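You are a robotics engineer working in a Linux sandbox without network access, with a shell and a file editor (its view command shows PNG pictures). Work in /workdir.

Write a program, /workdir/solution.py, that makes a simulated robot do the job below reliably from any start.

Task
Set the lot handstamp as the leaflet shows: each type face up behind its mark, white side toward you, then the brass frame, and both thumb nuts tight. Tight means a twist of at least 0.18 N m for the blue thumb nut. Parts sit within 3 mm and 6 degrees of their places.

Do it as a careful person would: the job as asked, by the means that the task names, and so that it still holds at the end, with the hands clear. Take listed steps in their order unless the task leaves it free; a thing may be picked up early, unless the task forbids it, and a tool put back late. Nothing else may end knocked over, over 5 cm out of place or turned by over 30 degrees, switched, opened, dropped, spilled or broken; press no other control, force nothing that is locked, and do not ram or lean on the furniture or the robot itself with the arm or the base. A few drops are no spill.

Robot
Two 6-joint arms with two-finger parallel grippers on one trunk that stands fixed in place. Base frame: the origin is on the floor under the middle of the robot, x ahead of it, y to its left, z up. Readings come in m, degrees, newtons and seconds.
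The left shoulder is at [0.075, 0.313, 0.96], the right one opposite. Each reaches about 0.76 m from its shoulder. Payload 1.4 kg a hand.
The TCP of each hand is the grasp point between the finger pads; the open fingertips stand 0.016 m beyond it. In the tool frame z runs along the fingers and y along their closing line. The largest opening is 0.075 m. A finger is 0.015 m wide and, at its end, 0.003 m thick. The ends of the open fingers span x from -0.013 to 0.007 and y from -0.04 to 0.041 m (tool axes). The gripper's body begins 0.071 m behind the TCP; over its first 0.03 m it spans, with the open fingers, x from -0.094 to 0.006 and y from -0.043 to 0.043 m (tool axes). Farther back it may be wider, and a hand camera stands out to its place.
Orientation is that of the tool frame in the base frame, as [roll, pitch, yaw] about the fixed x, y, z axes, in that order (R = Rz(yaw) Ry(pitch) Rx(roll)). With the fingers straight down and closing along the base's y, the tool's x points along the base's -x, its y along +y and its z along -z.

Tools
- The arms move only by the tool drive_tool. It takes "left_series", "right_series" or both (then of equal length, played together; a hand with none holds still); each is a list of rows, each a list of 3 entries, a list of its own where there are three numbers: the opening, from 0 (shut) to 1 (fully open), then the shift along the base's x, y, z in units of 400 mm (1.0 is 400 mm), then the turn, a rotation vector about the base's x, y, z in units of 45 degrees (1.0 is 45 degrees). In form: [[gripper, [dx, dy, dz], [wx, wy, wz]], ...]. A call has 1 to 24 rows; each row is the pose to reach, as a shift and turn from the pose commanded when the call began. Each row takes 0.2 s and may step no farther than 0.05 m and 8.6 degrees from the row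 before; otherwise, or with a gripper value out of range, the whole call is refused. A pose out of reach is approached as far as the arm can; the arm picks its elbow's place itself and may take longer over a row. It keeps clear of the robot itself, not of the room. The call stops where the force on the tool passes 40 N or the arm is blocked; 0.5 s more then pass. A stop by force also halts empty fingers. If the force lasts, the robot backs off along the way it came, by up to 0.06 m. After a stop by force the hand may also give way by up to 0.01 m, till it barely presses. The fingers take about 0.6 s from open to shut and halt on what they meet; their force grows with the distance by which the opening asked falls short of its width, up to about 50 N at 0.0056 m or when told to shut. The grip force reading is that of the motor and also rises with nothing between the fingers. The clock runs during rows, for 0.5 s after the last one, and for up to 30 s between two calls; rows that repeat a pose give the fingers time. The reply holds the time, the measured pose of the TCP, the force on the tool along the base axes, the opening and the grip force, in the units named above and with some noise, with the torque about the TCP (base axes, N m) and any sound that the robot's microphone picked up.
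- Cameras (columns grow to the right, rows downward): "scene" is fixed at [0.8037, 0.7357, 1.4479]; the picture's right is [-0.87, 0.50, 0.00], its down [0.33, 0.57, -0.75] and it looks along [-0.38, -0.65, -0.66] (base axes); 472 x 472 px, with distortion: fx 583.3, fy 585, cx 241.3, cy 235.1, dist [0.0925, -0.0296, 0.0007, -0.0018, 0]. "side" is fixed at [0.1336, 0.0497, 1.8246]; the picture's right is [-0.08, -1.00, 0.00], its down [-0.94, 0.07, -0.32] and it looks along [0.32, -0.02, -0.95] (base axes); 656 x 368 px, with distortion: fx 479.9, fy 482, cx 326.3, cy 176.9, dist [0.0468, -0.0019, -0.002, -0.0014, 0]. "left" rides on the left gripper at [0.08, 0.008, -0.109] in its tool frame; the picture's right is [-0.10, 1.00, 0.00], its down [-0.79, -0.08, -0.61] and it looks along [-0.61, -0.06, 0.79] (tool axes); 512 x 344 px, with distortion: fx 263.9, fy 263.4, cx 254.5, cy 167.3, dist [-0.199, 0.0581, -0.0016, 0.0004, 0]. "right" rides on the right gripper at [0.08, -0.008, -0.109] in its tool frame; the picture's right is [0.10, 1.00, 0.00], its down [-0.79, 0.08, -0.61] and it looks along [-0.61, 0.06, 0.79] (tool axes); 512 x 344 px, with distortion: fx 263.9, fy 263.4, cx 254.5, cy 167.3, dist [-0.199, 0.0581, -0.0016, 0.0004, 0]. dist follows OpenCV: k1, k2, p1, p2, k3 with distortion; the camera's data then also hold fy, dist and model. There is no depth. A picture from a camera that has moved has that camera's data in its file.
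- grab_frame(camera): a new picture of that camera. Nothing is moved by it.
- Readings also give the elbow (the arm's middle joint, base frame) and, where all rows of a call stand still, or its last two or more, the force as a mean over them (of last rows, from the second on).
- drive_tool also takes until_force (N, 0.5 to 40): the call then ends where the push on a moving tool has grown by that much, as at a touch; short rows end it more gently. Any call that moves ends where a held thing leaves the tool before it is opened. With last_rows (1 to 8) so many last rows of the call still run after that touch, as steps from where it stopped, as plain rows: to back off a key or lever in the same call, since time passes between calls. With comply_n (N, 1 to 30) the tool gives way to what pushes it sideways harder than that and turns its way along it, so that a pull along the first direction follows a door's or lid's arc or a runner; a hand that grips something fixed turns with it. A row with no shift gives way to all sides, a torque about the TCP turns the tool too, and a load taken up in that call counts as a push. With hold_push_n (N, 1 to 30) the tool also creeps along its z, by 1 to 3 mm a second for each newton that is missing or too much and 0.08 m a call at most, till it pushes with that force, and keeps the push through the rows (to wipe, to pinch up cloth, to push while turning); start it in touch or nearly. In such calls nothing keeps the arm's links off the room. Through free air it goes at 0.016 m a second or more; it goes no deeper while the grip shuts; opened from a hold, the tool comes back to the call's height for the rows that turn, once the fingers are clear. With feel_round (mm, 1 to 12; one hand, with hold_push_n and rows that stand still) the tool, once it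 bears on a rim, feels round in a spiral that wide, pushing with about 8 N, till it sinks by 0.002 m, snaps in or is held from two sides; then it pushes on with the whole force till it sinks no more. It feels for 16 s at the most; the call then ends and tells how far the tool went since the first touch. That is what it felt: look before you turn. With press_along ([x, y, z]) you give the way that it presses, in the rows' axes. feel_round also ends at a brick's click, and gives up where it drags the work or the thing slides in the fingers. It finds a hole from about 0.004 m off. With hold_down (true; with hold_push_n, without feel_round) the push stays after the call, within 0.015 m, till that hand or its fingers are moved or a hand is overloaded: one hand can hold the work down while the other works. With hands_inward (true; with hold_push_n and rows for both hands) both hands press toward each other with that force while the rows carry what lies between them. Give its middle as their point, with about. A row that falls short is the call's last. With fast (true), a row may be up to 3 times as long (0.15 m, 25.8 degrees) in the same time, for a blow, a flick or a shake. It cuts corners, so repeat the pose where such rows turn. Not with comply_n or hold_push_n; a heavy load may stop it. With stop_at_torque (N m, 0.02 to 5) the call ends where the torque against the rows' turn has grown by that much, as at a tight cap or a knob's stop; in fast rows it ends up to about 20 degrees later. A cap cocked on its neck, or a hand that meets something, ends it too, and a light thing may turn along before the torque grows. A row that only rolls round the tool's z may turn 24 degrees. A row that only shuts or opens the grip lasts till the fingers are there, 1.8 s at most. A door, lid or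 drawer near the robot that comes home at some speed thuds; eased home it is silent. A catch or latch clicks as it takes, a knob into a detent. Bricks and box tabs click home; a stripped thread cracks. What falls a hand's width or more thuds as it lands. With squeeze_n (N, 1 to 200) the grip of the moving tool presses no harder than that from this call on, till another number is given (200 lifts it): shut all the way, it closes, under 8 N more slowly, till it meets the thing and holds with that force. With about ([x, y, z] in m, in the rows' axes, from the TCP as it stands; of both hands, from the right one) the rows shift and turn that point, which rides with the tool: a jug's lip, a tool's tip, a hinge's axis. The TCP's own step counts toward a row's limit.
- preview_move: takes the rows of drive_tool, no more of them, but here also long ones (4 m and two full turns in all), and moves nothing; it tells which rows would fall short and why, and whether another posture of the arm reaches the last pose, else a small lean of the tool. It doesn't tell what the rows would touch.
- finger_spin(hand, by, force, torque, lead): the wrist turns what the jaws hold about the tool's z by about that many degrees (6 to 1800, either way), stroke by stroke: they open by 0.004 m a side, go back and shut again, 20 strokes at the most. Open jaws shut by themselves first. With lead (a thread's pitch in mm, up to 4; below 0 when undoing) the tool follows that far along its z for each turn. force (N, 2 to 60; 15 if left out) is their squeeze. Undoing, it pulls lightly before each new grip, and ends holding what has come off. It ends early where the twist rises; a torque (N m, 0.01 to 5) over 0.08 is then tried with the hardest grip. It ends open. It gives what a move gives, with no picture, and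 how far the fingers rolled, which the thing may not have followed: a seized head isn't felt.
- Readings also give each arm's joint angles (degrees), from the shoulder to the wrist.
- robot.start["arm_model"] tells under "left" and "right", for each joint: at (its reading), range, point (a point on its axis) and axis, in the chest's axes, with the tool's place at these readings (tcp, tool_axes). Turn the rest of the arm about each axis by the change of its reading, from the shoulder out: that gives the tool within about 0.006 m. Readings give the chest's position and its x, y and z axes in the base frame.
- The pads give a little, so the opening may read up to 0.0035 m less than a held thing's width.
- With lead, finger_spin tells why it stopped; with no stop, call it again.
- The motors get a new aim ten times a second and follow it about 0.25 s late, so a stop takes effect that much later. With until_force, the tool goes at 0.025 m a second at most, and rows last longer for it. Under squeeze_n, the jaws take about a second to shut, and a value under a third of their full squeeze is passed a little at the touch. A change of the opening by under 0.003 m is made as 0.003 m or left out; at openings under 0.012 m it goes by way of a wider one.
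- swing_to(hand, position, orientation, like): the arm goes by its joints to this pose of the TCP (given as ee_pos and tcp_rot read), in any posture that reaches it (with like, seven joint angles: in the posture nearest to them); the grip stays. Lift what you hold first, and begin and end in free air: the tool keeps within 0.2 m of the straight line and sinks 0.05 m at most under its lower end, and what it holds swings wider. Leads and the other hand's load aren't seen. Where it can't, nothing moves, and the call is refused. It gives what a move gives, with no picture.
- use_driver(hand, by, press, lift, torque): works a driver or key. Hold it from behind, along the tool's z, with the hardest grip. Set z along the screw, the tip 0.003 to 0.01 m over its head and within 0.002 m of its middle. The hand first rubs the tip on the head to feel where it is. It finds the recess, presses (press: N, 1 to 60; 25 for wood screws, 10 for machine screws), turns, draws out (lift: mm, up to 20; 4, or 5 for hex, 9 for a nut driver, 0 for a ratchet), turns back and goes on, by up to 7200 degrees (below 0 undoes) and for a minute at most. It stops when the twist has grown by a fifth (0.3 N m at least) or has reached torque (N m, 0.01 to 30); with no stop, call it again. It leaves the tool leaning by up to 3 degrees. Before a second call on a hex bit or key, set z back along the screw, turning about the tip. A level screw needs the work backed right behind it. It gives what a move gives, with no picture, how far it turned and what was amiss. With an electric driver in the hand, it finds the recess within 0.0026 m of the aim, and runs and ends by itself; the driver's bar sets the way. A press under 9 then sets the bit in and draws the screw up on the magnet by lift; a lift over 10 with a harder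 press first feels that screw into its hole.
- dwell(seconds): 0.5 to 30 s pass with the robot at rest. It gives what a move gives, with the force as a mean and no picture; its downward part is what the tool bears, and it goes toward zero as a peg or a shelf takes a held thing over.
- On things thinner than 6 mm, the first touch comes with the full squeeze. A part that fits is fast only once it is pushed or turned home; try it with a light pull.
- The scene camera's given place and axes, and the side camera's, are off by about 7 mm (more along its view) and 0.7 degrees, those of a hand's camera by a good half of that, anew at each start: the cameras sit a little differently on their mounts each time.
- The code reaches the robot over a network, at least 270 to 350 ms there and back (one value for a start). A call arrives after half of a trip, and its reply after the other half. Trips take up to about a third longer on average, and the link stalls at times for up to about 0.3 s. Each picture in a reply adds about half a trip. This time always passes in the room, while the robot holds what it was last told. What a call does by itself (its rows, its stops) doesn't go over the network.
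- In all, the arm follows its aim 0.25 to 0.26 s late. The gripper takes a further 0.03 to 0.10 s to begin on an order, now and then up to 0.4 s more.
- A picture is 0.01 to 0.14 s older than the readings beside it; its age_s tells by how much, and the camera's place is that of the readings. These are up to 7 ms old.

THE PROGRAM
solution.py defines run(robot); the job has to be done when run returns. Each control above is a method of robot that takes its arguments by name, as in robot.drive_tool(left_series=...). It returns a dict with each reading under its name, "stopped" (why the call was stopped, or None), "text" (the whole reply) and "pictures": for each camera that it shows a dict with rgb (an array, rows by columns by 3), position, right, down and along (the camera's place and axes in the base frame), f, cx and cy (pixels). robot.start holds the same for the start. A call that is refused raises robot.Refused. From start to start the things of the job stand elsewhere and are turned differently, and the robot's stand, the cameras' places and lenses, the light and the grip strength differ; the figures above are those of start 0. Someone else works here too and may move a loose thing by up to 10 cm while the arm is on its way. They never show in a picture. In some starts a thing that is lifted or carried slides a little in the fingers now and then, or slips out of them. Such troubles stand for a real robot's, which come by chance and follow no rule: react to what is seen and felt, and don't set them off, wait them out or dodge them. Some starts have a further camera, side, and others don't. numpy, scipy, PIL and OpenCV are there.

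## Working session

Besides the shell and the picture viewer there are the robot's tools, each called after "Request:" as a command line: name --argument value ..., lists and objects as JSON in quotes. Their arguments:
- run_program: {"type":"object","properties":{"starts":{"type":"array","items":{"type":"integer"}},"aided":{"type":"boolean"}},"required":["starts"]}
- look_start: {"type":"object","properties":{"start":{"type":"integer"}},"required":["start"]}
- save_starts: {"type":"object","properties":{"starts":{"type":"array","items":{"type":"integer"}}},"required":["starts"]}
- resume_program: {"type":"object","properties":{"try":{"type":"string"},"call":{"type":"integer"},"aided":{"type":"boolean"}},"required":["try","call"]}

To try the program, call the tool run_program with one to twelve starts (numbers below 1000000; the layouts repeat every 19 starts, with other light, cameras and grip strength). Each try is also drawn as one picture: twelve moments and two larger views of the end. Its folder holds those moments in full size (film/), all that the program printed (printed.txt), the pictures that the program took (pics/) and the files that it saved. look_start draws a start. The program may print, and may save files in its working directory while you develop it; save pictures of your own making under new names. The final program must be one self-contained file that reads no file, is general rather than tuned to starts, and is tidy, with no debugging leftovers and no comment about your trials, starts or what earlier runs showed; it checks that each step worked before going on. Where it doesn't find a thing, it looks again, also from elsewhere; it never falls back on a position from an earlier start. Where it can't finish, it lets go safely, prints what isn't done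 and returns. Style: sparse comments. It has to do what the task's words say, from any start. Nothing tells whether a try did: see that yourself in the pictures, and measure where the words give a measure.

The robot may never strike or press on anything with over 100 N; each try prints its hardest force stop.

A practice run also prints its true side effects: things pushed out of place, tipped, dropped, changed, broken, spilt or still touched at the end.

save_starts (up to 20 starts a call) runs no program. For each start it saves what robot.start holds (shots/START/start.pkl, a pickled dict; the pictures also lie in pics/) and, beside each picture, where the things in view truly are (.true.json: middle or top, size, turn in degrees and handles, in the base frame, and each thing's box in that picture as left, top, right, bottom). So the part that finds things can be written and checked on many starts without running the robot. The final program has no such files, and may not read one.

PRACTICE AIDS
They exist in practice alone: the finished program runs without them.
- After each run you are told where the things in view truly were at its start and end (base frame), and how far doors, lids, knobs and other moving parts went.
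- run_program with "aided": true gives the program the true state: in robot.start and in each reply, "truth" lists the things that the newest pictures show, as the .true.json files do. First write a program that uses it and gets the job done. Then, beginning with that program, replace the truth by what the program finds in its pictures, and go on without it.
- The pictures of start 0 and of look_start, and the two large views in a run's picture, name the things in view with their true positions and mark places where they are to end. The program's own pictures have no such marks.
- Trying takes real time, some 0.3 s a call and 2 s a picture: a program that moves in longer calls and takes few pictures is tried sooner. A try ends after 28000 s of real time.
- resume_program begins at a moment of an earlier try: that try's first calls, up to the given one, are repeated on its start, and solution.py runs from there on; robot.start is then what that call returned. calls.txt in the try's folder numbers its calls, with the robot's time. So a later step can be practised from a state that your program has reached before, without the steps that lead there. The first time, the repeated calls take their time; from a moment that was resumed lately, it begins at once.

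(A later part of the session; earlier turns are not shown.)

```bash
cd /workdir; cat mk.sh; wc -l src/*.py; cat src/a_geom.py src/b_model.py
```

```text
#!/bin/bash
cd /workdir; cat src/[a-h]_*.py > core.py; cat core.py src/dev.py "$@" > solution.py; python -m py_compile solution.py
   71 src/a_geom.py
  202 src/b_model.py
  262 src/c_vision.py
  109 src/c_vision2.py
  237 src/d_arm.py
   91 src/dev.py
   79 src/e_plan.py
  403 src/f_job.py
   23 src/x1.py
   20 src/x2.py
   14 src/x3.py
   23 src/x4.py
   26 src/x5.py
   21 src/x6.py
   16 src/x7.py
    5 src/x8.py
 1602 total
"""Sets the lot handstamp: eight types, the brass frame and two thumb nuts.

Lengths are in mm. The work frame lies on the stamp board under the middle of
the block, with x away from the robot, y to its left and z up.
"""
import functools
import itertools

import cv2
import numpy as np
from numpy.linalg import inv, norm, solve
from scipy.optimize import linear_sum_assignment
from scipy.spatial.transform import Rotation

DEG = np.pi / 180
X, Y, Z = np.eye(3)


# ---------------------------------------------------------------- geometry

def turn(vector):
    return Rotation.from_rotvec(vector).as_matrix()


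def pose(place=(0, 0, 0), axes=np.eye(3)):
    T = np.eye(4)
    T[:3, :3], T[:3, 3] = axes, place
    return T


def yawed(place, degrees):
    return pose(place, turn(Z * degrees * DEG))


def shifted(T, shift):
    return pose(shift) @ T


def nudged(T, step):
    """T after a shift and a turn about its own origin, both in outer axes."""
    return pose(T[:3, 3] + step[:3], turn(step[3:]) @ T[:3, :3])


def gap(A, B):
    """The step that nudges B into A."""
    R = A[..., :3, :3] @ np.swapaxes(B[..., :3, :3], -1, -2)
    angle = Rotation.from_matrix(R.reshape(-1, 3, 3)).as_rotvec().reshape(R.shape[:-1])
    return np.concatenate([A[..., :3, 3] - B[..., :3, 3], angle], -1)


def carried(T, points):
    return points @ np.swapaxes(T[..., :3, :3], -1, -2) + T[..., None, :3, 3]


def skew(v):
    return np.cross(np.eye(3), v)


def lever(arm):
    """Maps a step of one point to the step of a point rigidly `arm` away."""
    return np.block([[np.eye(3), -skew(arm)], [np.zeros((3, 3)), np.eye(3)]])


def spread(mm, degrees):
    return np.diag(np.r_[np.broadcast_to(mm, 3), np.broadcast_to(degrees, 3) * DEG] ** 2)


def unit(v):
    return v / (norm(v, axis=-1, keepdims=True) + 1e-12)


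# ------------------------------------------------------------------- model

LINE = 'LOT47293'
PITCH, TYPE_WIDTH, SLOT_END = 14.2, 13.8, 56.8
SLOT_FLOOR, BLOCK_TOP, STUD_TOP, STUD_Y = 16.0, 25.0, 43.0, 94.0
TYPE_TOP, FACE, FRAME_THICK, NUT_THICK = 33.5, 34.7, 8.0, 13.0
TABLE = -12.0
RACKS = [(-45, 1), (17, 1), (-45, -1)]
RACK_PLACES = np.array([(x, side * y) for x, side in RACKS for y in (173, 217, 261, 305)], float)
NUT_PLACES = np.array([(25, -195), (25, -265)], float)
FRAME_PLACE = (115, -213, 12)

# Strokes of the type faces, as (y, x) pairs.
GLYPHS = {
    'L': [[(-4.4, 6), (-4.4, -6), (4.4, -6)]],
    'O': [[(-2.2, 6), (2.2, 6), (4.4, 3.6), (4.4, -3.6), (2.2, -6), (-2.2, -6), (-4.4, -3.6),
           (-4.4, 3.6), (-2.2, 6)]],
    'T': [[(-4.4, 6), (4.4, 6)], [(0, 6), (0, -6)]],
    'E': [[(4.4, 6), (-4.4, 6), (-4.4, -6), (4.4, -6)], [(-4.4, 0), (2.4, 0)]],
    'F': [[(4.4, 6), (-4.4, 6), (-4.4, -6)], [(-4.4, 0), (2.4, 0)]],
    '1': [[(-3, 3.2), (0, 6), (0, -6)], [(-3.2, -6), (3.2, -6)]],
    '2': [[(-4.4, 3.5), (-2, 6), (2, 6), (4.4, 3.5), (3.5, 1), (-4.4, -6), (4.4, -6)]],
    '3': [[(-4.4, 6), (4.4, 6), (0, 1), (4.4, -1), (4.4, -4), (2.2, -6), (-4.4, -6)]],
    '4': [[(2.2, -6), (2.2, 6), (-4.4, -2.2), (4.4, -2.2)]],
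    '5': [[(4.4, 6), (-4.4, 6), (-4.4, 0.8), (2.4, 0.8), (4.4, -1.2), (4.4, -4), (2.2, -6),
           (-4.4, -6)]],
    '7': [[(-4.4, 6), (4.4, 6), (-2, -6)]],
    '9': [[(4.4, 0), (-2.2, 0), (-4.4, 2), (-4.4, 4), (-2.2, 6), (2.2, 6), (4.4, 4), (4.4, -3),
           (1.5, -6), (-3, -6)]],
}

# Rough colours of upward faces and of flanks.
COLOURS = {
    'table': [(200, 175, 100), (200, 175, 100)], 'board': [(175, 167, 142), (135, 120, 85)],
    'type': [(36, 38, 42), (28, 30, 33)], 'label': [(200, 200, 195), (200, 200, 195)],
    'red': [(200, 70, 45), (150, 45, 30)], 'metal': [(150, 155, 162), (125, 120, 95)],
    'wood': [(135, 100, 72), (115, 84, 55)], 'rail': [(160, 128, 95), (115, 88, 62)],
    'cradle': [(68, 76, 86), (25, 27, 30)], 'paper': [(215, 215, 212), (200, 202, 198)],
    'brass': [(140, 108, 22), (125, 85, 12)], 'nut': [(32, 64, 150), (26, 53, 125)],
    'hole': [(12, 24, 60), (12, 24, 60)], 'unsure': [(85, 92, 100), (85, 92, 100)],
}
MATERIALS = list(COLOURS)
TABLE_TOP, UNSURE, METAL, BLACK = (MATERIALS.index(m) for m in ('table', 'unsure', 'metal', 'type'))
LOG_COLOURS = np.log(np.array(list(COLOURS.values()), float))
CORNERS = np.array(list(itertools.product((-1, 1), repeat=3)), float)
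BOX_EDGES = np.array([(i, j) for i in range(8) for j in range(i) if bin(i ^ j).count('1') == 1])


def box(xs, ys, zs, material='unsure', T=np.eye(4)):
    """A box from its spans; a single number stands for a span of plus and minus that."""
    spans = np.array([(-s, s) if np.isscalar(s) else s for s in (xs, ys, zs)], float)
    return T @ pose(spans.mean(1)), np.abs(np.diff(spans)[:, 0]) / 2, MATERIALS.index(material)


def prism(radius, sides, zs, material, place=(0, 0, 0)):
    return [box(radius, radius * np.tan(np.pi / sides), zs, material, yawed(place, a))
            for a in np.arange(0, 180, 360 / sides)]


class Boxes:
    def __init__(self, boxes):
        self.T, self.half, self.material = (np.array(column) for column in zip(*boxes))

    def __len__(self):
        return len(self.T)

    def placed(self, T):
        return list(zip(T @ self.T, self.half, self.material))

    def around(self, point, reach):
        """The boxes near a point, and those that are large."""
        near = norm(np.maximum(np.abs(self.origins(point)) - self.half, 0), axis=1) < reach
        keep = near | (self.half.max(1) > 130)
        return Boxes(zip(self.T[keep], self.half[keep], self.material[keep]))

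    def local(self, vectors):
        axes = self.T[:, :3, :3].transpose(1, 0, 2).reshape(3, -1).astype(np.float32)
        return (vectors.astype(np.float32) @ axes).reshape(len(vectors), len(self), 3)

    def origins(self, point):
        return np.einsum('mji,mj->mi', self.T[:, :3, :3], point - self.T[:, :3, 3]).astype(np.float32)

    def cast(self, origin, rays):
        """Range, box and outward normal of what each ray meets first."""
        d = self.local(rays)
        rate = 1 / np.where(np.abs(d) < 1e-9, np.float32(1e-9), d)
        middle, reach = -self.origins(origin) * rate, np.abs(rate) * self.half.astype(np.float32)
        lo, hi = middle - reach, middle + reach
        enter = np.maximum(np.maximum(lo[..., 0], lo[..., 1]), lo[..., 2])
        leave = np.minimum(np.minimum(hi[..., 0], hi[..., 1]), hi[..., 2])
        enter = np.where((enter <= leave) & (enter > 0), enter, np.inf)
        each, first = np.arange(len(rays)), enter.argmin(1)
        axis = lo[each, first].argmax(1)
        return enter[each, first], first, -self.T[first, :3, axis] * np.sign(d[each, first, axis])[:, None]

    def distance(self, points):
        """Signed distance from each point to the nearest box."""
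        d = np.abs(self.local(points) + self.origins(np.zeros(3))) - self.half.astype(np.float32)
        deepest = np.maximum(np.maximum(d[..., 0], d[..., 1]), d[..., 2])
        d = np.maximum(d, 0) ** 2
        return (np.sqrt(d[..., 0] + d[..., 1] + d[..., 2]) + np.minimum(deepest, 0)).min(1)


class Body:
    """A rigid thing: how it looks, what it fills, and where it is believed to be."""

    def __init__(self, name, kind, looks, solid, T, doubt):
        self.name, self.kind = name, kind
        self.looks, self.solid = Boxes(looks), Boxes(solid)
        self.T, self.doubt = T, doubt
        self.holder = None
        self.seated = False
        self.print_edges = np.empty((0, 2, 3))


def make_board():
    looks = [box((-200, 500), (-340, 800), (-50, TABLE), 'table'),
             box((-75.5, 207), 329, (TABLE, 0), 'board')]
    for s in (-1, 1):
        looks += [box(33.4, (s * 113.2, s * 120.8), (0, 10), 'cradle'),
                  box((85.5, 143.5), (s * 80 - 218, s * 80 - 208), (0, 12), 'rail')]
        looks += [box((k * 26, k * 33.4), (s * 83.3, s * 113.2), (0, 10), 'cradle') for k in (-1, 1)]
        looks += [box((x + s * 12.7, x + s * 17.8), (k * 158, k * 320), (0, 3), 'rail') for x, k in RACKS]
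    carton = box((25, 400), (368, 800), (TABLE, 185))
    return Body('board', 'fixed', looks, looks + [carton], pose(), spread(0.01, 0.002))


def make_leaflet():
    sheet = box((0, 3), (-92, 328.5), (0, 297), 'paper', pose((66.5, 0, 2), turn(Y * 15 * DEG)))
    looks = [sheet, box((71.5, 200), (-92, 328.5), (0, 4)), box((65.5, 70.5), (-92, 328.5), (0, 0.7))]
    return Body('leaflet', 'fixed', looks, [sheet, box((110, 205), (-92, 328.5), (0, 170))],
                pose(), spread((0.7, 0.7, 0.3), 0.15))


def make_block():
    top = (SLOT_FLOOR, BLOCK_TOP - 0.2)
    solid = [box(24.5, 111.5, (0, SLOT_FLOOR), 'wood')]
    looks = [box((-22.8, -12.4), 57, (top[1], BLOCK_TOP), 'paper')]
    for s in (-1, 1):
        solid += [box((s * 12.4, s * 24), 110.4, top, 'metal'),
                  box(12.4, (s * 56.8, s * 110.4), top, 'metal')]
        solid += prism(2.6, 8, (top[1], STUD_TOP), 'unsure', (0, s * STUD_Y, 0))
        looks += [box((s * 12.38, s * 12.4), 56.8, top, 'wood'), box(12.4, (s * 56.78, s * 56.8), top, 'wood')]
    return Body('block', 'fixed', solid + looks, solid, pose(), spread((0.5, 0.5, 0.05), (0.02, 0.02, 0.2)))


def make_type(glyph, T):
    foot = box(12, 6.9, (0, 9), 'type')
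    looks = [foot, box(8, 6.9, (9, TYPE_TOP), 'type'), box((-8.15, -8), 6.1, (17.7, 32.4), 'label')]
    for stroke in GLYPHS[glyph]:
        for (y0, x0), (y1, x1) in zip(stroke, stroke[1:]):
            looks.append(box((-0.7, np.hypot(x1 - x0, y1 - y0) + 0.7), 0.9, (TYPE_TOP, 35.3), 'red',
                             yawed((x0, y0, 0), np.arctan2(y1 - y0, x1 - x0) / DEG)))
    solid = [foot, box(8, 6.9, (9, TYPE_TOP)), box(7, 5.4, (TYPE_TOP, 35.5))]
    return Body('type ' + glyph, 'type', looks, solid, T, spread((1, 1, 0.3), (0.5, 0.5, 3)))


def make_frame(T):
    solid, holes = [], []
    for s in (-1, 1):
        solid += [box((s * 9, s * 20), 110.4, (0, FRAME_THICK), 'brass'),
                  box(9, (s * 57.3, s * 110.4), (0, FRAME_THICK), 'brass')]
    return Body('brass frame', 'frame', solid + holes, solid, T, spread((2, 2, 0.3), (0.3, 0.1, 1)))


def make_nut(name, T):
    solid = prism(13, 12, (3, NUT_THICK), 'nut') + prism(6, 8, (0, 3), 'unsure')
    return Body(name, 'nut', solid + prism(2.7, 8, (12, NUT_THICK + 0.02), 'hole'), solid, T, spread((2, 2, 0.3), (0.5, 0.5, 5)))


# A finger's outline in the tool frame: x, thickness outward from its pad, z.
FINGER_OUTLINES = np.array([
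    [(6.1, 24.8, -53.7), (5.9, 7.5, -11.5), (5.6, 2.9, 16.3), (4.2, 0.7, 17.6), (-7.3, 0, 14.5),
     (-44, 1.7, -28.2)],
    [(5.8, 23.1, -49.1), (5.6, 7.5, -11.4), (5.5, 2.6, 16.3), (4.6, 0.1, 16.5), (-8.1, -0.2, 13.8),
     (-43.9, 1.5, -28.4)]])
# Sections across a finger: z, least x, thickness.
FINGER_SECTIONS = np.array([(16, -6.5, 2.7), (-12, -30, 7.5), (-29, -44, 14.5), (-54, -66, 25),
                            (-71, -80, 25)], float)


def finger_points(opening, levels, spacing):
    points = []
    for z in levels:
        back, thick = (np.interp(-z, -FINGER_SECTIONS[:, 0], FINGER_SECTIONS[:, k]) for k in (1, 2))
        for x in np.linspace(back, 6, int(np.ceil((6 - back) / spacing)) + 1):
            points += [(x, s * (opening / 2 + t), z) for s in (-1, 1) for t in (0, thick)]
    return np.array(points)


@functools.cache
def hand_balls(opening):
    """Centres and radii of balls that cover the hand, with more to spare farther from the tips."""
    tips = finger_points(opening, (16, 12, 8, 4, 0, -5, -10), 5)
    roots = finger_points(opening, (-18, -29, -42, -56), 14)
    palm = np.array(list(itertools.product(np.linspace(-84, -2, 5), np.linspace(-36, 36, 4), (-81, -95))))
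    stalk = np.linspace((0, 0, -125), (80, 0, -112), 5)
    wrist = np.linspace((-44, 0, -125), (-44, 0, -240), 5)
    parts = (tips, 0), (roots, 3), (palm, 14), (stalk, 24), (wrist, 44)
    return np.vstack([p for p, _ in parts]), np.concatenate([np.full(len(p), r) for p, r in parts])
```

```bash
cd /workdir; cat src/c_vision.py src/c_vision2.py
```

```text
# ------------------------------------------------------------------ vision

CONTRAST = np.array([[1 / 3, 1 / 3, 1 / 3], [2.5, 0, -2.5], [-2, 4, -2]])


class View:
    """A picture of a hand camera, with that camera's pose T."""

    def __init__(self, picture, T):
        self.T = T
        self.rgb = np.asarray(picture['rgb'])
        self.smooth = cv2.GaussianBlur(self.rgb.astype(np.float32), (0, 0), 0.5)
        self.focal = np.array([picture['f'], picture.get('fy', picture['f'])], float)
        self.centre = np.array([picture['cx'], picture['cy']], float)
        self.dist = np.array(picture.get('dist', np.zeros(5)), float)
        self.hidden = np.zeros(self.rgb.shape[:2], np.uint8)

    @property
    def place(self):
        return self.T[:3, 3]

    def project(self, points):
        p = (points - self.place) @ self.T[:3, :3]
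        xy = p[..., :2] / np.maximum(p[..., 2:], 1)
        xy = xy / np.maximum(norm(xy, axis=-1, keepdims=True) / 3, 1)
        x, y = xy[..., 0], xy[..., 1]
        k1, k2, p1, p2, k3 = self.dist
        r = x * x + y * y
        g = 1 + r * (k1 + r * (k2 + r * k3))
        return np.stack([x * g + 2 * p1 * x * y + p2 * (r + 2 * x * x),
                         y * g + 2 * p2 * x * y + p1 * (r + 2 * y * y)], -1) * self.focal + self.centre

    def rays(self, pixels):
        flat = ((np.asarray(pixels, float) - self.centre) / self.focal).reshape(-1, 1, 2)
        xy = cv2.undistortPointsIter(flat, np.eye(3), self.dist, None, None, (3, 30, 1e-9))[:, 0]
        return unit(np.c_[xy, np.ones(len(xy))]) @ self.T[:3, :3].T

    def on_level(self, pixels, z):
        rays = self.rays(pixels)
        return self.place + rays * ((z - self.place[2]) / np.minimum(rays[:, 2], -1e-3))[:, None]

    def shows(self, points, margin=4):
        uv = np.round(self.project(points)).astype(int)
        size = np.array(self.hidden.shape[::-1])
        inside = ((uv >= margin) & (uv < size - margin)).all(-1)
        uv = np.clip(uv, 0, size - 1)
        ahead = (points - self.place) @ self.T[:3, 2] > 30
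        return inside & ahead & (self.hidden[uv[..., 1], uv[..., 0]] == 0)

    def hide_hand(self, tool, opening):
        fingers = finger_points(opening, np.linspace(16.5, -71, 22), 6)
        palm = np.array(list(itertools.product(np.linspace(-94, 6, 9), np.linspace(-60, 60, 9), (-64, -100))))
        near = [fingers[(fingers[:, 1] * s > 0) & (np.abs(fingers[:, 2] - z) < 6.5)]
                for s in (-1, 1) for z in np.arange(12, -70, -7)]
        for points in near + [palm]:
            hull = cv2.convexHull(np.round(self.project(carried(tool, points))).astype(np.int32))
            cv2.fillConvexPoly(self.hidden, hull, 1)
        self.hidden = cv2.dilate(self.hidden, np.ones((5, 5), np.uint8))

    def sample(self, uv, image=None):
        uv = uv.astype(np.float32)
        return cv2.remap(self.smooth if image is None else image, uv[..., 0], uv[..., 1], cv2.INTER_CUBIC,
                         borderMode=cv2.BORDER_REPLICATE)

    def across(self, points, tangents):
        """Pixels of edge points, the edges' normals there, and pixels moved per mm."""
        uv = self.project(points)
        motion = np.stack([self.project(points + 0.01 * axis) - uv for axis in np.eye(3)], 1) / 0.01
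        along = unit(np.einsum('nk,nkj->nj', tangents, motion))
        normal = np.c_[-along[:, 1], along[:, 0]]
        return uv, normal, np.einsum('nkj,nj->nk', motion, normal)

    def seek(self, uv, normal, expected, shiny, reach):
        """Offsets along the normals to edges of the expected contrast, and their weights."""
        steps = np.arange(-reach - 2, reach + 2.01, 0.5)
        line = uv[:, None] + steps[None, :, None] * normal[:, None]
        side = np.c_[normal[:, 1], -normal[:, 0]][:, None]
        profile = sum(self.sample(line + k * side) for k in (-1, 0, 1)) / 3
        logs = np.log(np.maximum(profile, 0) + 8)
        found = (logs[:, 6:] - logs[:, :-6]) @ CONTRAST.T
        alike = (unit(found) * unit(expected)[:, None]).sum(2) > 0.4
        same_hue = (unit(found[..., 1:]) * unit(expected[:, 1:])[:, None]).sum(2) > 0.6
        good = (norm(found, axis=2) > 0.12) & (alike | shiny[:, None] & same_hue)
        slope = norm(profile[:, 4:-2] - profile[:, 2:-4], axis=2)
        before, here, after = slope[:, :-2], slope[:, 1:-1], slope[:, 2:]
        peak = (here >= before) & (here > after) & (here > 4) & good[:, 1:-1]
        offset = steps[4:-4] + 0.25 * (after - before) / np.maximum(2 * here - before - after, 1e-6)
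        merit = np.minimum(here / (slope.max(1, keepdims=True) + 1e-6), 0.6)
        merit = np.where(peak, merit * np.exp(-0.85 * np.minimum((offset / reach) ** 2, 9)), 0)
        each, best = np.arange(len(uv)), merit.argmax(1)
        weight = (merit[each, best] > 0) * np.minimum(here[each, best] / 25, 1)
        offset = np.where(weight > 0, offset[each, best], reach)
        middle = len(steps) // 2
        self.lit = profile[:, middle - 4:middle + 5].max((1, 2)) > 32
        return offset, weight


class Edges:
    """Points on those edges of some bodies that should show in a view."""

    def __init__(self, view, bodies, spacing=3.0, only=None):
        self.bodies = bodies
        wanted = np.array([only is None or body in only for body in bodies])
        scene = Boxes([b for body in bodies for b in body.looks.placed(body.T)])
        owner = np.repeat(np.arange(len(bodies)), [12 * len(body.looks) for body in bodies])
        ends = carried(scene.T, scene.half[:, None] * CORNERS)[:, BOX_EDGES].reshape(-1, 2, 3)
        start, span = ends[:, 0], ends[:, 1] - ends[:, 0]
        length = norm(span, axis=1)
        nearest = np.clip(((view.place - start) * span).sum(1) / length ** 2, 0, 1)
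        distance = norm(start + span * nearest[:, None] - view.place, axis=1)
        count = np.minimum(length / distance * view.focal[0] / (spacing * (1 + (length > 30))), 70).astype(int)
        count *= wanted[owner] & ~np.isin(scene.material, [TABLE_TOP, UNSURE]).repeat(12)
        edge = np.repeat(np.arange(len(count)), count)
        part = (np.arange(len(edge)) - np.repeat(np.cumsum(count) - count, count) + 0.5) / count[edge]
        points, tangents, owner = start[edge] + span[edge] * part[:, None], unit(span[edge]), owner[edge]
        for i in np.flatnonzero(wanted):
            printed = bodies[i].print_edges
            points = np.vstack([points, carried(bodies[i].T, printed[:, 0])])
            tangents = np.vstack([tangents, printed[:, 1] @ bodies[i].T[:3, :3].T])
            owner = np.r_[owner, np.full(len(printed), i)]
        some = np.flatnonzero(view.shows(points))
        sight = points[some] - view.place
        some = some[scene.cast(view.place, unit(sight))[0] > norm(sight, axis=1) - 0.4]
        rays = unit(points[some] - view.place)
        aside = unit(np.cross(rays, tangents[some]))
        colours, kinds = [], []
        for pixels in (-1.3, -0.15, 0.15, 1.3):
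            reach, first, normal = scene.cast(view.place, rays + aside * pixels / view.focal[0])
            colours.append(LOG_COLOURS[scene.material[first], (normal[:, 2] < 0.7).astype(int)])
            kinds.append(np.where(np.isfinite(reach), scene.material[first], UNSURE))
        colours, kinds = np.array(colours), np.array(kinds)
        expected = (colours[3] - colours[0]) @ CONTRAST.T
        expected[some >= len(edge)] = X
        keep = ((kinds[0] == kinds[1]) & (kinds[2] == kinds[3]) & (kinds != UNSURE).all(0)
                & (norm(colours[0] - colours[1], axis=1) < 0.6) & (norm(colours[2] - colours[3], axis=1) < 0.6)
                & (norm(expected, axis=1) > 0.45))
        some = some[keep]
        self.owner, self.expected = owner[some], expected[keep]
        self.shiny = ((kinds == METAL).any(0) & (kinds != BLACK).all(0))[keep]
        back = inv(np.array([body.T for body in bodies]))[self.owner]
        self.points = carried(back, points[some, None])[:, 0]
        self.tangents = (back[:, :3, :3] @ tangents[some, :, None])[..., 0]

    def __len__(self):
        return len(self.owner)

    def measure(self, view, poses, reach):
        """Offsets, weights, points, and each offset's change per mm that its point moves."""
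        T = poses[self.owner]
        points = carried(T, self.points[:, None])[:, 0]
        uv, normal, rate = view.across(points, (T[:, :3, :3] @ self.tangents[..., None])[..., 0])
        return *view.seek(uv, normal, self.expected, self.shiny, reach), points, rate


EDGE_WEIGHT = 2.5


def share_of(fits, lit, rate):
    """How many edge points could be judged, and the share that fit in the worse direction."""
    judged = fits | lit
    tells = unit(rate[:, :2]) ** 2
    return judged.sum(), ((fits @ tells + 2 * fits.sum() / max(judged.sum(), 1)) / (judged @ tells + 2)).min()


def align(view, edges, expected, doubt, reaches):
    """Moves the camera alone onto the edges; gives the share of them that fit."""
    poses = np.array([body.T for body in edges.bodies])
    for reach in reaches:
        offset, weight, points, rate = edges.measure(view, poses, reach)
        weight = EDGE_WEIGHT * weight / (1 + (offset / (0.3 * reach)) ** 2) * min(1, (3 / reach) ** 2)
        J = -np.c_[rate, np.cross(points - view.place, rate)]
        view.T = nudged(view.T, solve(J.T @ (J * weight[:, None]) + inv(doubt),
                                      J.T @ (weight * offset) + solve(doubt, gap(expected, view.T))))
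    return share_of(np.abs(offset) < 1, view.lit, rate)[1]


def adjust(view, edges, expected, doubt, reaches):
    """Fits camera and bodies together.

    Gives the camera's doubt and, for each body in view, its pose, its doubt, how
    many of its edge points were tried and the share that fit.
    """
    seen = np.unique(edges.owner)
    poses = np.array([body.T for body in edges.bodies])
    column = 6 + 6 * np.searchsorted(seen, edges.owner)[:, None] + np.arange(6)
    held = np.array([body.holder is not None for body in edges.bodies])
    before, first = poses.copy(), view.T.copy()
    for reach in reaches:
        offset, weight, points, rate = edges.measure(view, poses, reach)
        weight = EDGE_WEIGHT * weight / (1 + (offset / (0.3 * reach)) ** 2) * min(1, (3 / reach) ** 2)
        J = np.zeros((len(edges), 6 + 6 * len(seen)))
        J[:, :6] = -np.c_[rate, np.cross(points - view.place, rate)] * ~held[edges.owner, None]
        own = np.c_[rate, np.cross(points - poses[edges.owner, :3, 3], rate)]
        np.put_along_axis(J, column, own, 1)
        H, g = J.T @ (J * weight[:, None]), J.T @ (weight * offset)
        ride = view.T @ inv(first)
        priors = [(doubt, gap(expected, view.T))]
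        priors += [(edges.bodies[i].doubt, gap(ride @ before[i] if held[i] else before[i], poses[i])) for i in seen]
        for k, (prior, pull) in enumerate(priors):
            part = slice(6 * k, 6 * k + 6)
            H[part, part] += inv(prior)
            g[part] += solve(prior, pull)
        step = solve(H, g).reshape(-1, 6)
        ride = nudged(view.T, step[0]) @ inv(view.T)
        view.T = ride @ view.T
        for i, own_step in zip(seen, step[1:]):
            poses[i] = nudged(poses[i], own_step)
            if held[i]:
                poses[i] = ride @ poses[i]
    C = inv(H)
    fits = np.abs(offset) < 1
    found = {edges.bodies[i]: (poses[i], C[6 * k:6 * k + 6, 6 * k:6 * k + 6],
                               *share_of(*(a[edges.owner == i] for a in (fits, view.lit, rate))))
             for k, i in enumerate(seen, 1)}
    return C[:6, :6], found


def learn_marks(view, block):
    """Edge points of the marks printed along the slot, each with its tangent."""
    x, y = np.meshgrid(np.arange(-20.5, -14, 1.5), np.arange(-55, 55, 0.1), indexing='ij')
    points = np.stack([x, y, np.full_like(x, BLOCK_TOP)], -1)
    placed = carried(block.T, points)
    shade = np.log(np.maximum(view.sample(view.project(placed)).mean(-1), 1))
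    slope = np.roll(shade, -4, 1) - np.roll(shade, 4, 1)
    steep = cv2.GaussianBlur(np.abs(slope), (9, 1), 0)
    peak = (steep >= cv2.dilate(steep, np.ones((1, 11)))) & (steep > 0.2) & view.shows(placed) & (np.abs(y) < 54)
    return np.stack([points[peak], -np.sign(slope[peak])[:, None] * X], 1)


def fit_mount(shots, mount, mirror, rng):
    """Finds the camera's true place on the hand from the outlines of the fingers."""
    doubt = spread((3.5, 2.5, 4.5), 0.25)

    def outline(opening):
        points, tangents = [], []
        for corners, s in zip(FINGER_OUTLINES, (-mirror, mirror)):
            corners = corners * (1, s, 1) + (0, s * opening / 2, 0)
            for a, b, n in zip(corners, corners[1:], (24, 14, 2, 5, 24)):
                points.append(a + (b - a) * (np.arange(n)[:, None] + 1.5) / (n + 2))
                tangents.append(np.tile(unit(b - a) * s, (n, 1)))
        return np.vstack(points), np.vstack(tangents)

    def refine(T, reaches):
        for reach in reaches:
            H, g, score = inv(doubt), solve(doubt, gap(mount, T)), 0
            for view, opening in shots:
                view.T = T
                points, tangents = outline(opening)
                uv, normal, rate = view.across(points, tangents)
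                brighter = np.tile(CONTRAST @ (1, 0.95, 0.8), (len(uv), 1))
                offset, weight = view.seek(uv, normal, brighter, np.zeros(len(uv), bool), reach)
                weight = weight / (1 + (offset / (0.3 * reach)) ** 2) * (uv[:, 1] < 250)
                J = -np.c_[rate, np.cross(points - view.place, rate)]
                H, g = H + 4 * J.T @ (J * weight[:, None]), g + 4 * J.T @ (weight * offset)
                score += weight.mean() / len(shots)
            T = nudged(T, solve(H, g))
        return score, T

    tries = [refine(shifted(mount, rng.normal(0, (3, 2, 4))), (8, 5, 3, 2)) for _ in range(25)]
    return refine(max(tries, key=lambda t: t[0])[1], (2, 2))


# ----------------------------------------------------------------- finding

def camera_pose(picture):
    axes = np.transpose([picture[k] for k in ('right', 'down', 'along')])
    return pose(np.array(picture['position']) * 1000, Rotation.from_matrix(axes).as_matrix())


def hues(view):
    """How red, blue and brassy each pixel is."""
    r, g, b = np.moveaxis(np.log(view.smooth + 10), -1, 0)
    return r - g - 0.35 * np.maximum(g - b, 0), b - r, g - b


def red_spots(view, most=50):
    """Pixels of the small red patches that may be type faces."""
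    red = cv2.GaussianBlur(hues(view)[0], (0, 0), max(3 * view.focal[0] / view.range, 1))
    size = int(12 * view.focal[0] / view.range) * 2 + 1
    rise = cv2.morphologyEx(red, cv2.MORPH_TOPHAT, np.ones((2 * size + 1,) * 2))
    peak = (rise >= cv2.dilate(rise, np.ones((size, size)))) & (rise > 0.1) & (view.hidden == 0)
    rows, columns = np.nonzero(peak & (red > np.median(red) + 0.08))
    return np.c_[columns, rows][np.argsort(-rise[rows, columns])[:most]].astype(float)


def find_board(view, level=750):
    """How many rack places a picture shows filled, and the work frame that this gives."""
    view.range = (view.place[2] - level) / max(-view.T[2, 2], 0.4)
    pixels = red_spots(view)
    if len(pixels) < 4:
        return 0, None
    spots = (view.on_level(pixels, level) - view.place)[:, :2] @ (1, 1j)
    places = RACK_PLACES @ (1, 1j)
    a, b = np.nonzero(np.triu(np.abs(places - places[:, None]) > 80))
    scale = (spots - spots[:, None])[..., None] / (places[b] - places[a])
    i, k, pair = np.nonzero((np.abs(np.abs(scale) - 1) < 0.15) & (np.abs(np.angle(scale)) < 30 * DEG))
    if not len(i):
        return 0, None
    guesses = spots[i, None] + scale[i, k, pair][:, None] * (places - places[a[pair], None])
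    misses = np.abs(guesses[..., None] - spots)
    best = np.maximum(1 - (misses.min(2) / 14) ** 2, 0).sum(1).argmax()
    filled = misses[best].min(1) < 10
    scale, middle = np.polyfit(places[filled], spots[misses[best].argmin(1)[filled]], 1)
    origin = view.place + np.array([middle.real, middle.imag, level - view.place[2]]) / abs(scale) - FACE * Z
    both_sides = np.ptp(RACK_PLACES[filled, 1]) > 300
    return filled.sum() * (1 if both_sides else 0.6), yawed(origin, np.angle(scale) / DEG)


def camera_guesses(view, doubt, marks, most=8):
    """Camera poses that put some expected type faces onto red patches."""
    expected, view.range = view.T, 250
    spots, guesses = red_spots(view, 20), []
    marks = marks[view.shows(marks, -60)]
    if not len(spots) or not len(marks):
        return []
    uv = view.project(marks)
    rates = []
    for step in np.diag([0.1] * 3 + [1e-3] * 3):
        view.T = nudged(expected, step)
        rates.append((view.project(marks) - uv) / step.sum())
    view.T, J = expected, np.stack(rates, -1)
    for first in itertools.product(range(len(marks)), range(len(spots))):
        step, C, merit, pair, free = np.zeros(6), doubt, 0, first, np.ones((len(marks), len(spots)), bool)
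        while True:
            miss = spots - (uv + J @ step)[:, None]
            S = inv(J @ C @ np.swapaxes(J, 1, 2) + 9 * np.eye(2))
            surprise = np.where(free, np.einsum('mni,mij,mnj->mn', miss, S, miss), np.inf)
            m, n = pair or np.unravel_index(surprise.argmin(), surprise.shape)
            if surprise[m, n] > 14:
                break
            gain = C @ J[m].T @ S[m]
            step, C, merit = step + gain @ miss[m, n], C - gain @ J[m] @ C, merit + 14 - surprise[m, n]
            pair, free[m], free[:, n] = None, False, False
        if merit:
            guesses.append((-round(merit, 1), len(guesses), nudged(expected, step)))
    return [T for _, _, T in sorted({g[0]: g for g in guesses}.values())[:most]]


FACE_GRID = np.array(list(itertools.product(np.arange(-7.6, 7.7, 0.8), np.arange(-6.4, 6.5, 0.8))))


def standard(values):
    return unit(values - values.mean(-1, keepdims=True))


@functools.cache
def face_patterns(blur):
    patterns = []
    for strokes in GLYPHS.values():
        canvas = np.zeros((240, 240), np.uint8)
        cv2.polylines(canvas, [np.round(np.array(s) * 10 + 120).astype(np.int32) for s in strokes], False, 255, 20)
        canvas = cv2.GaussianBlur(canvas.astype(float), (0, 0), blur * 10)
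        patterns.append(canvas[tuple(np.round(FACE_GRID * 10 + 120).astype(int).T)])
    return standard(np.array(patterns))


def read_face(view, place, yaws=range(0, 360, 5), reach=4):
    """How well each glyph fits a level face near a place, with the type's pose for each."""
    axis = np.arange(-18, 18.1, 0.25)
    plane = place + np.stack([*np.meshgrid(axis, axis, indexing='ij'), np.zeros((len(axis),) * 2)], -1)
    red = view.sample(view.project(plane), view.smooth[..., 0] - view.smooth[..., 1])
    blur = round(0.3 + 0.7 * norm(place - view.place) / view.focal[0], 1)
    turns = np.exp(1j * np.radians(yaws))[:, None]
    shifts = np.array([complex(*s) for s in itertools.product(np.arange(-reach, reach + 0.1, 0.75), repeat=2)])
    spots = np.round((turns[:, None] * (FACE_GRID @ (1, 1j)) + shifts[:, None] + 18 + 18j) * 4)
    fits = standard(red[spots.real.astype(int), spots.imag.astype(int)]) @ face_patterns(blur).T
    fits = fits.reshape(-1, len(GLYPHS))
    k, s = np.divmod(fits.argmax(0), len(shifts))
    return fits.max(0), [yawed(place + (shifts[b].real, shifts[b].imag, -FACE), yaws[a]) for a, b in zip(k, s)]
```

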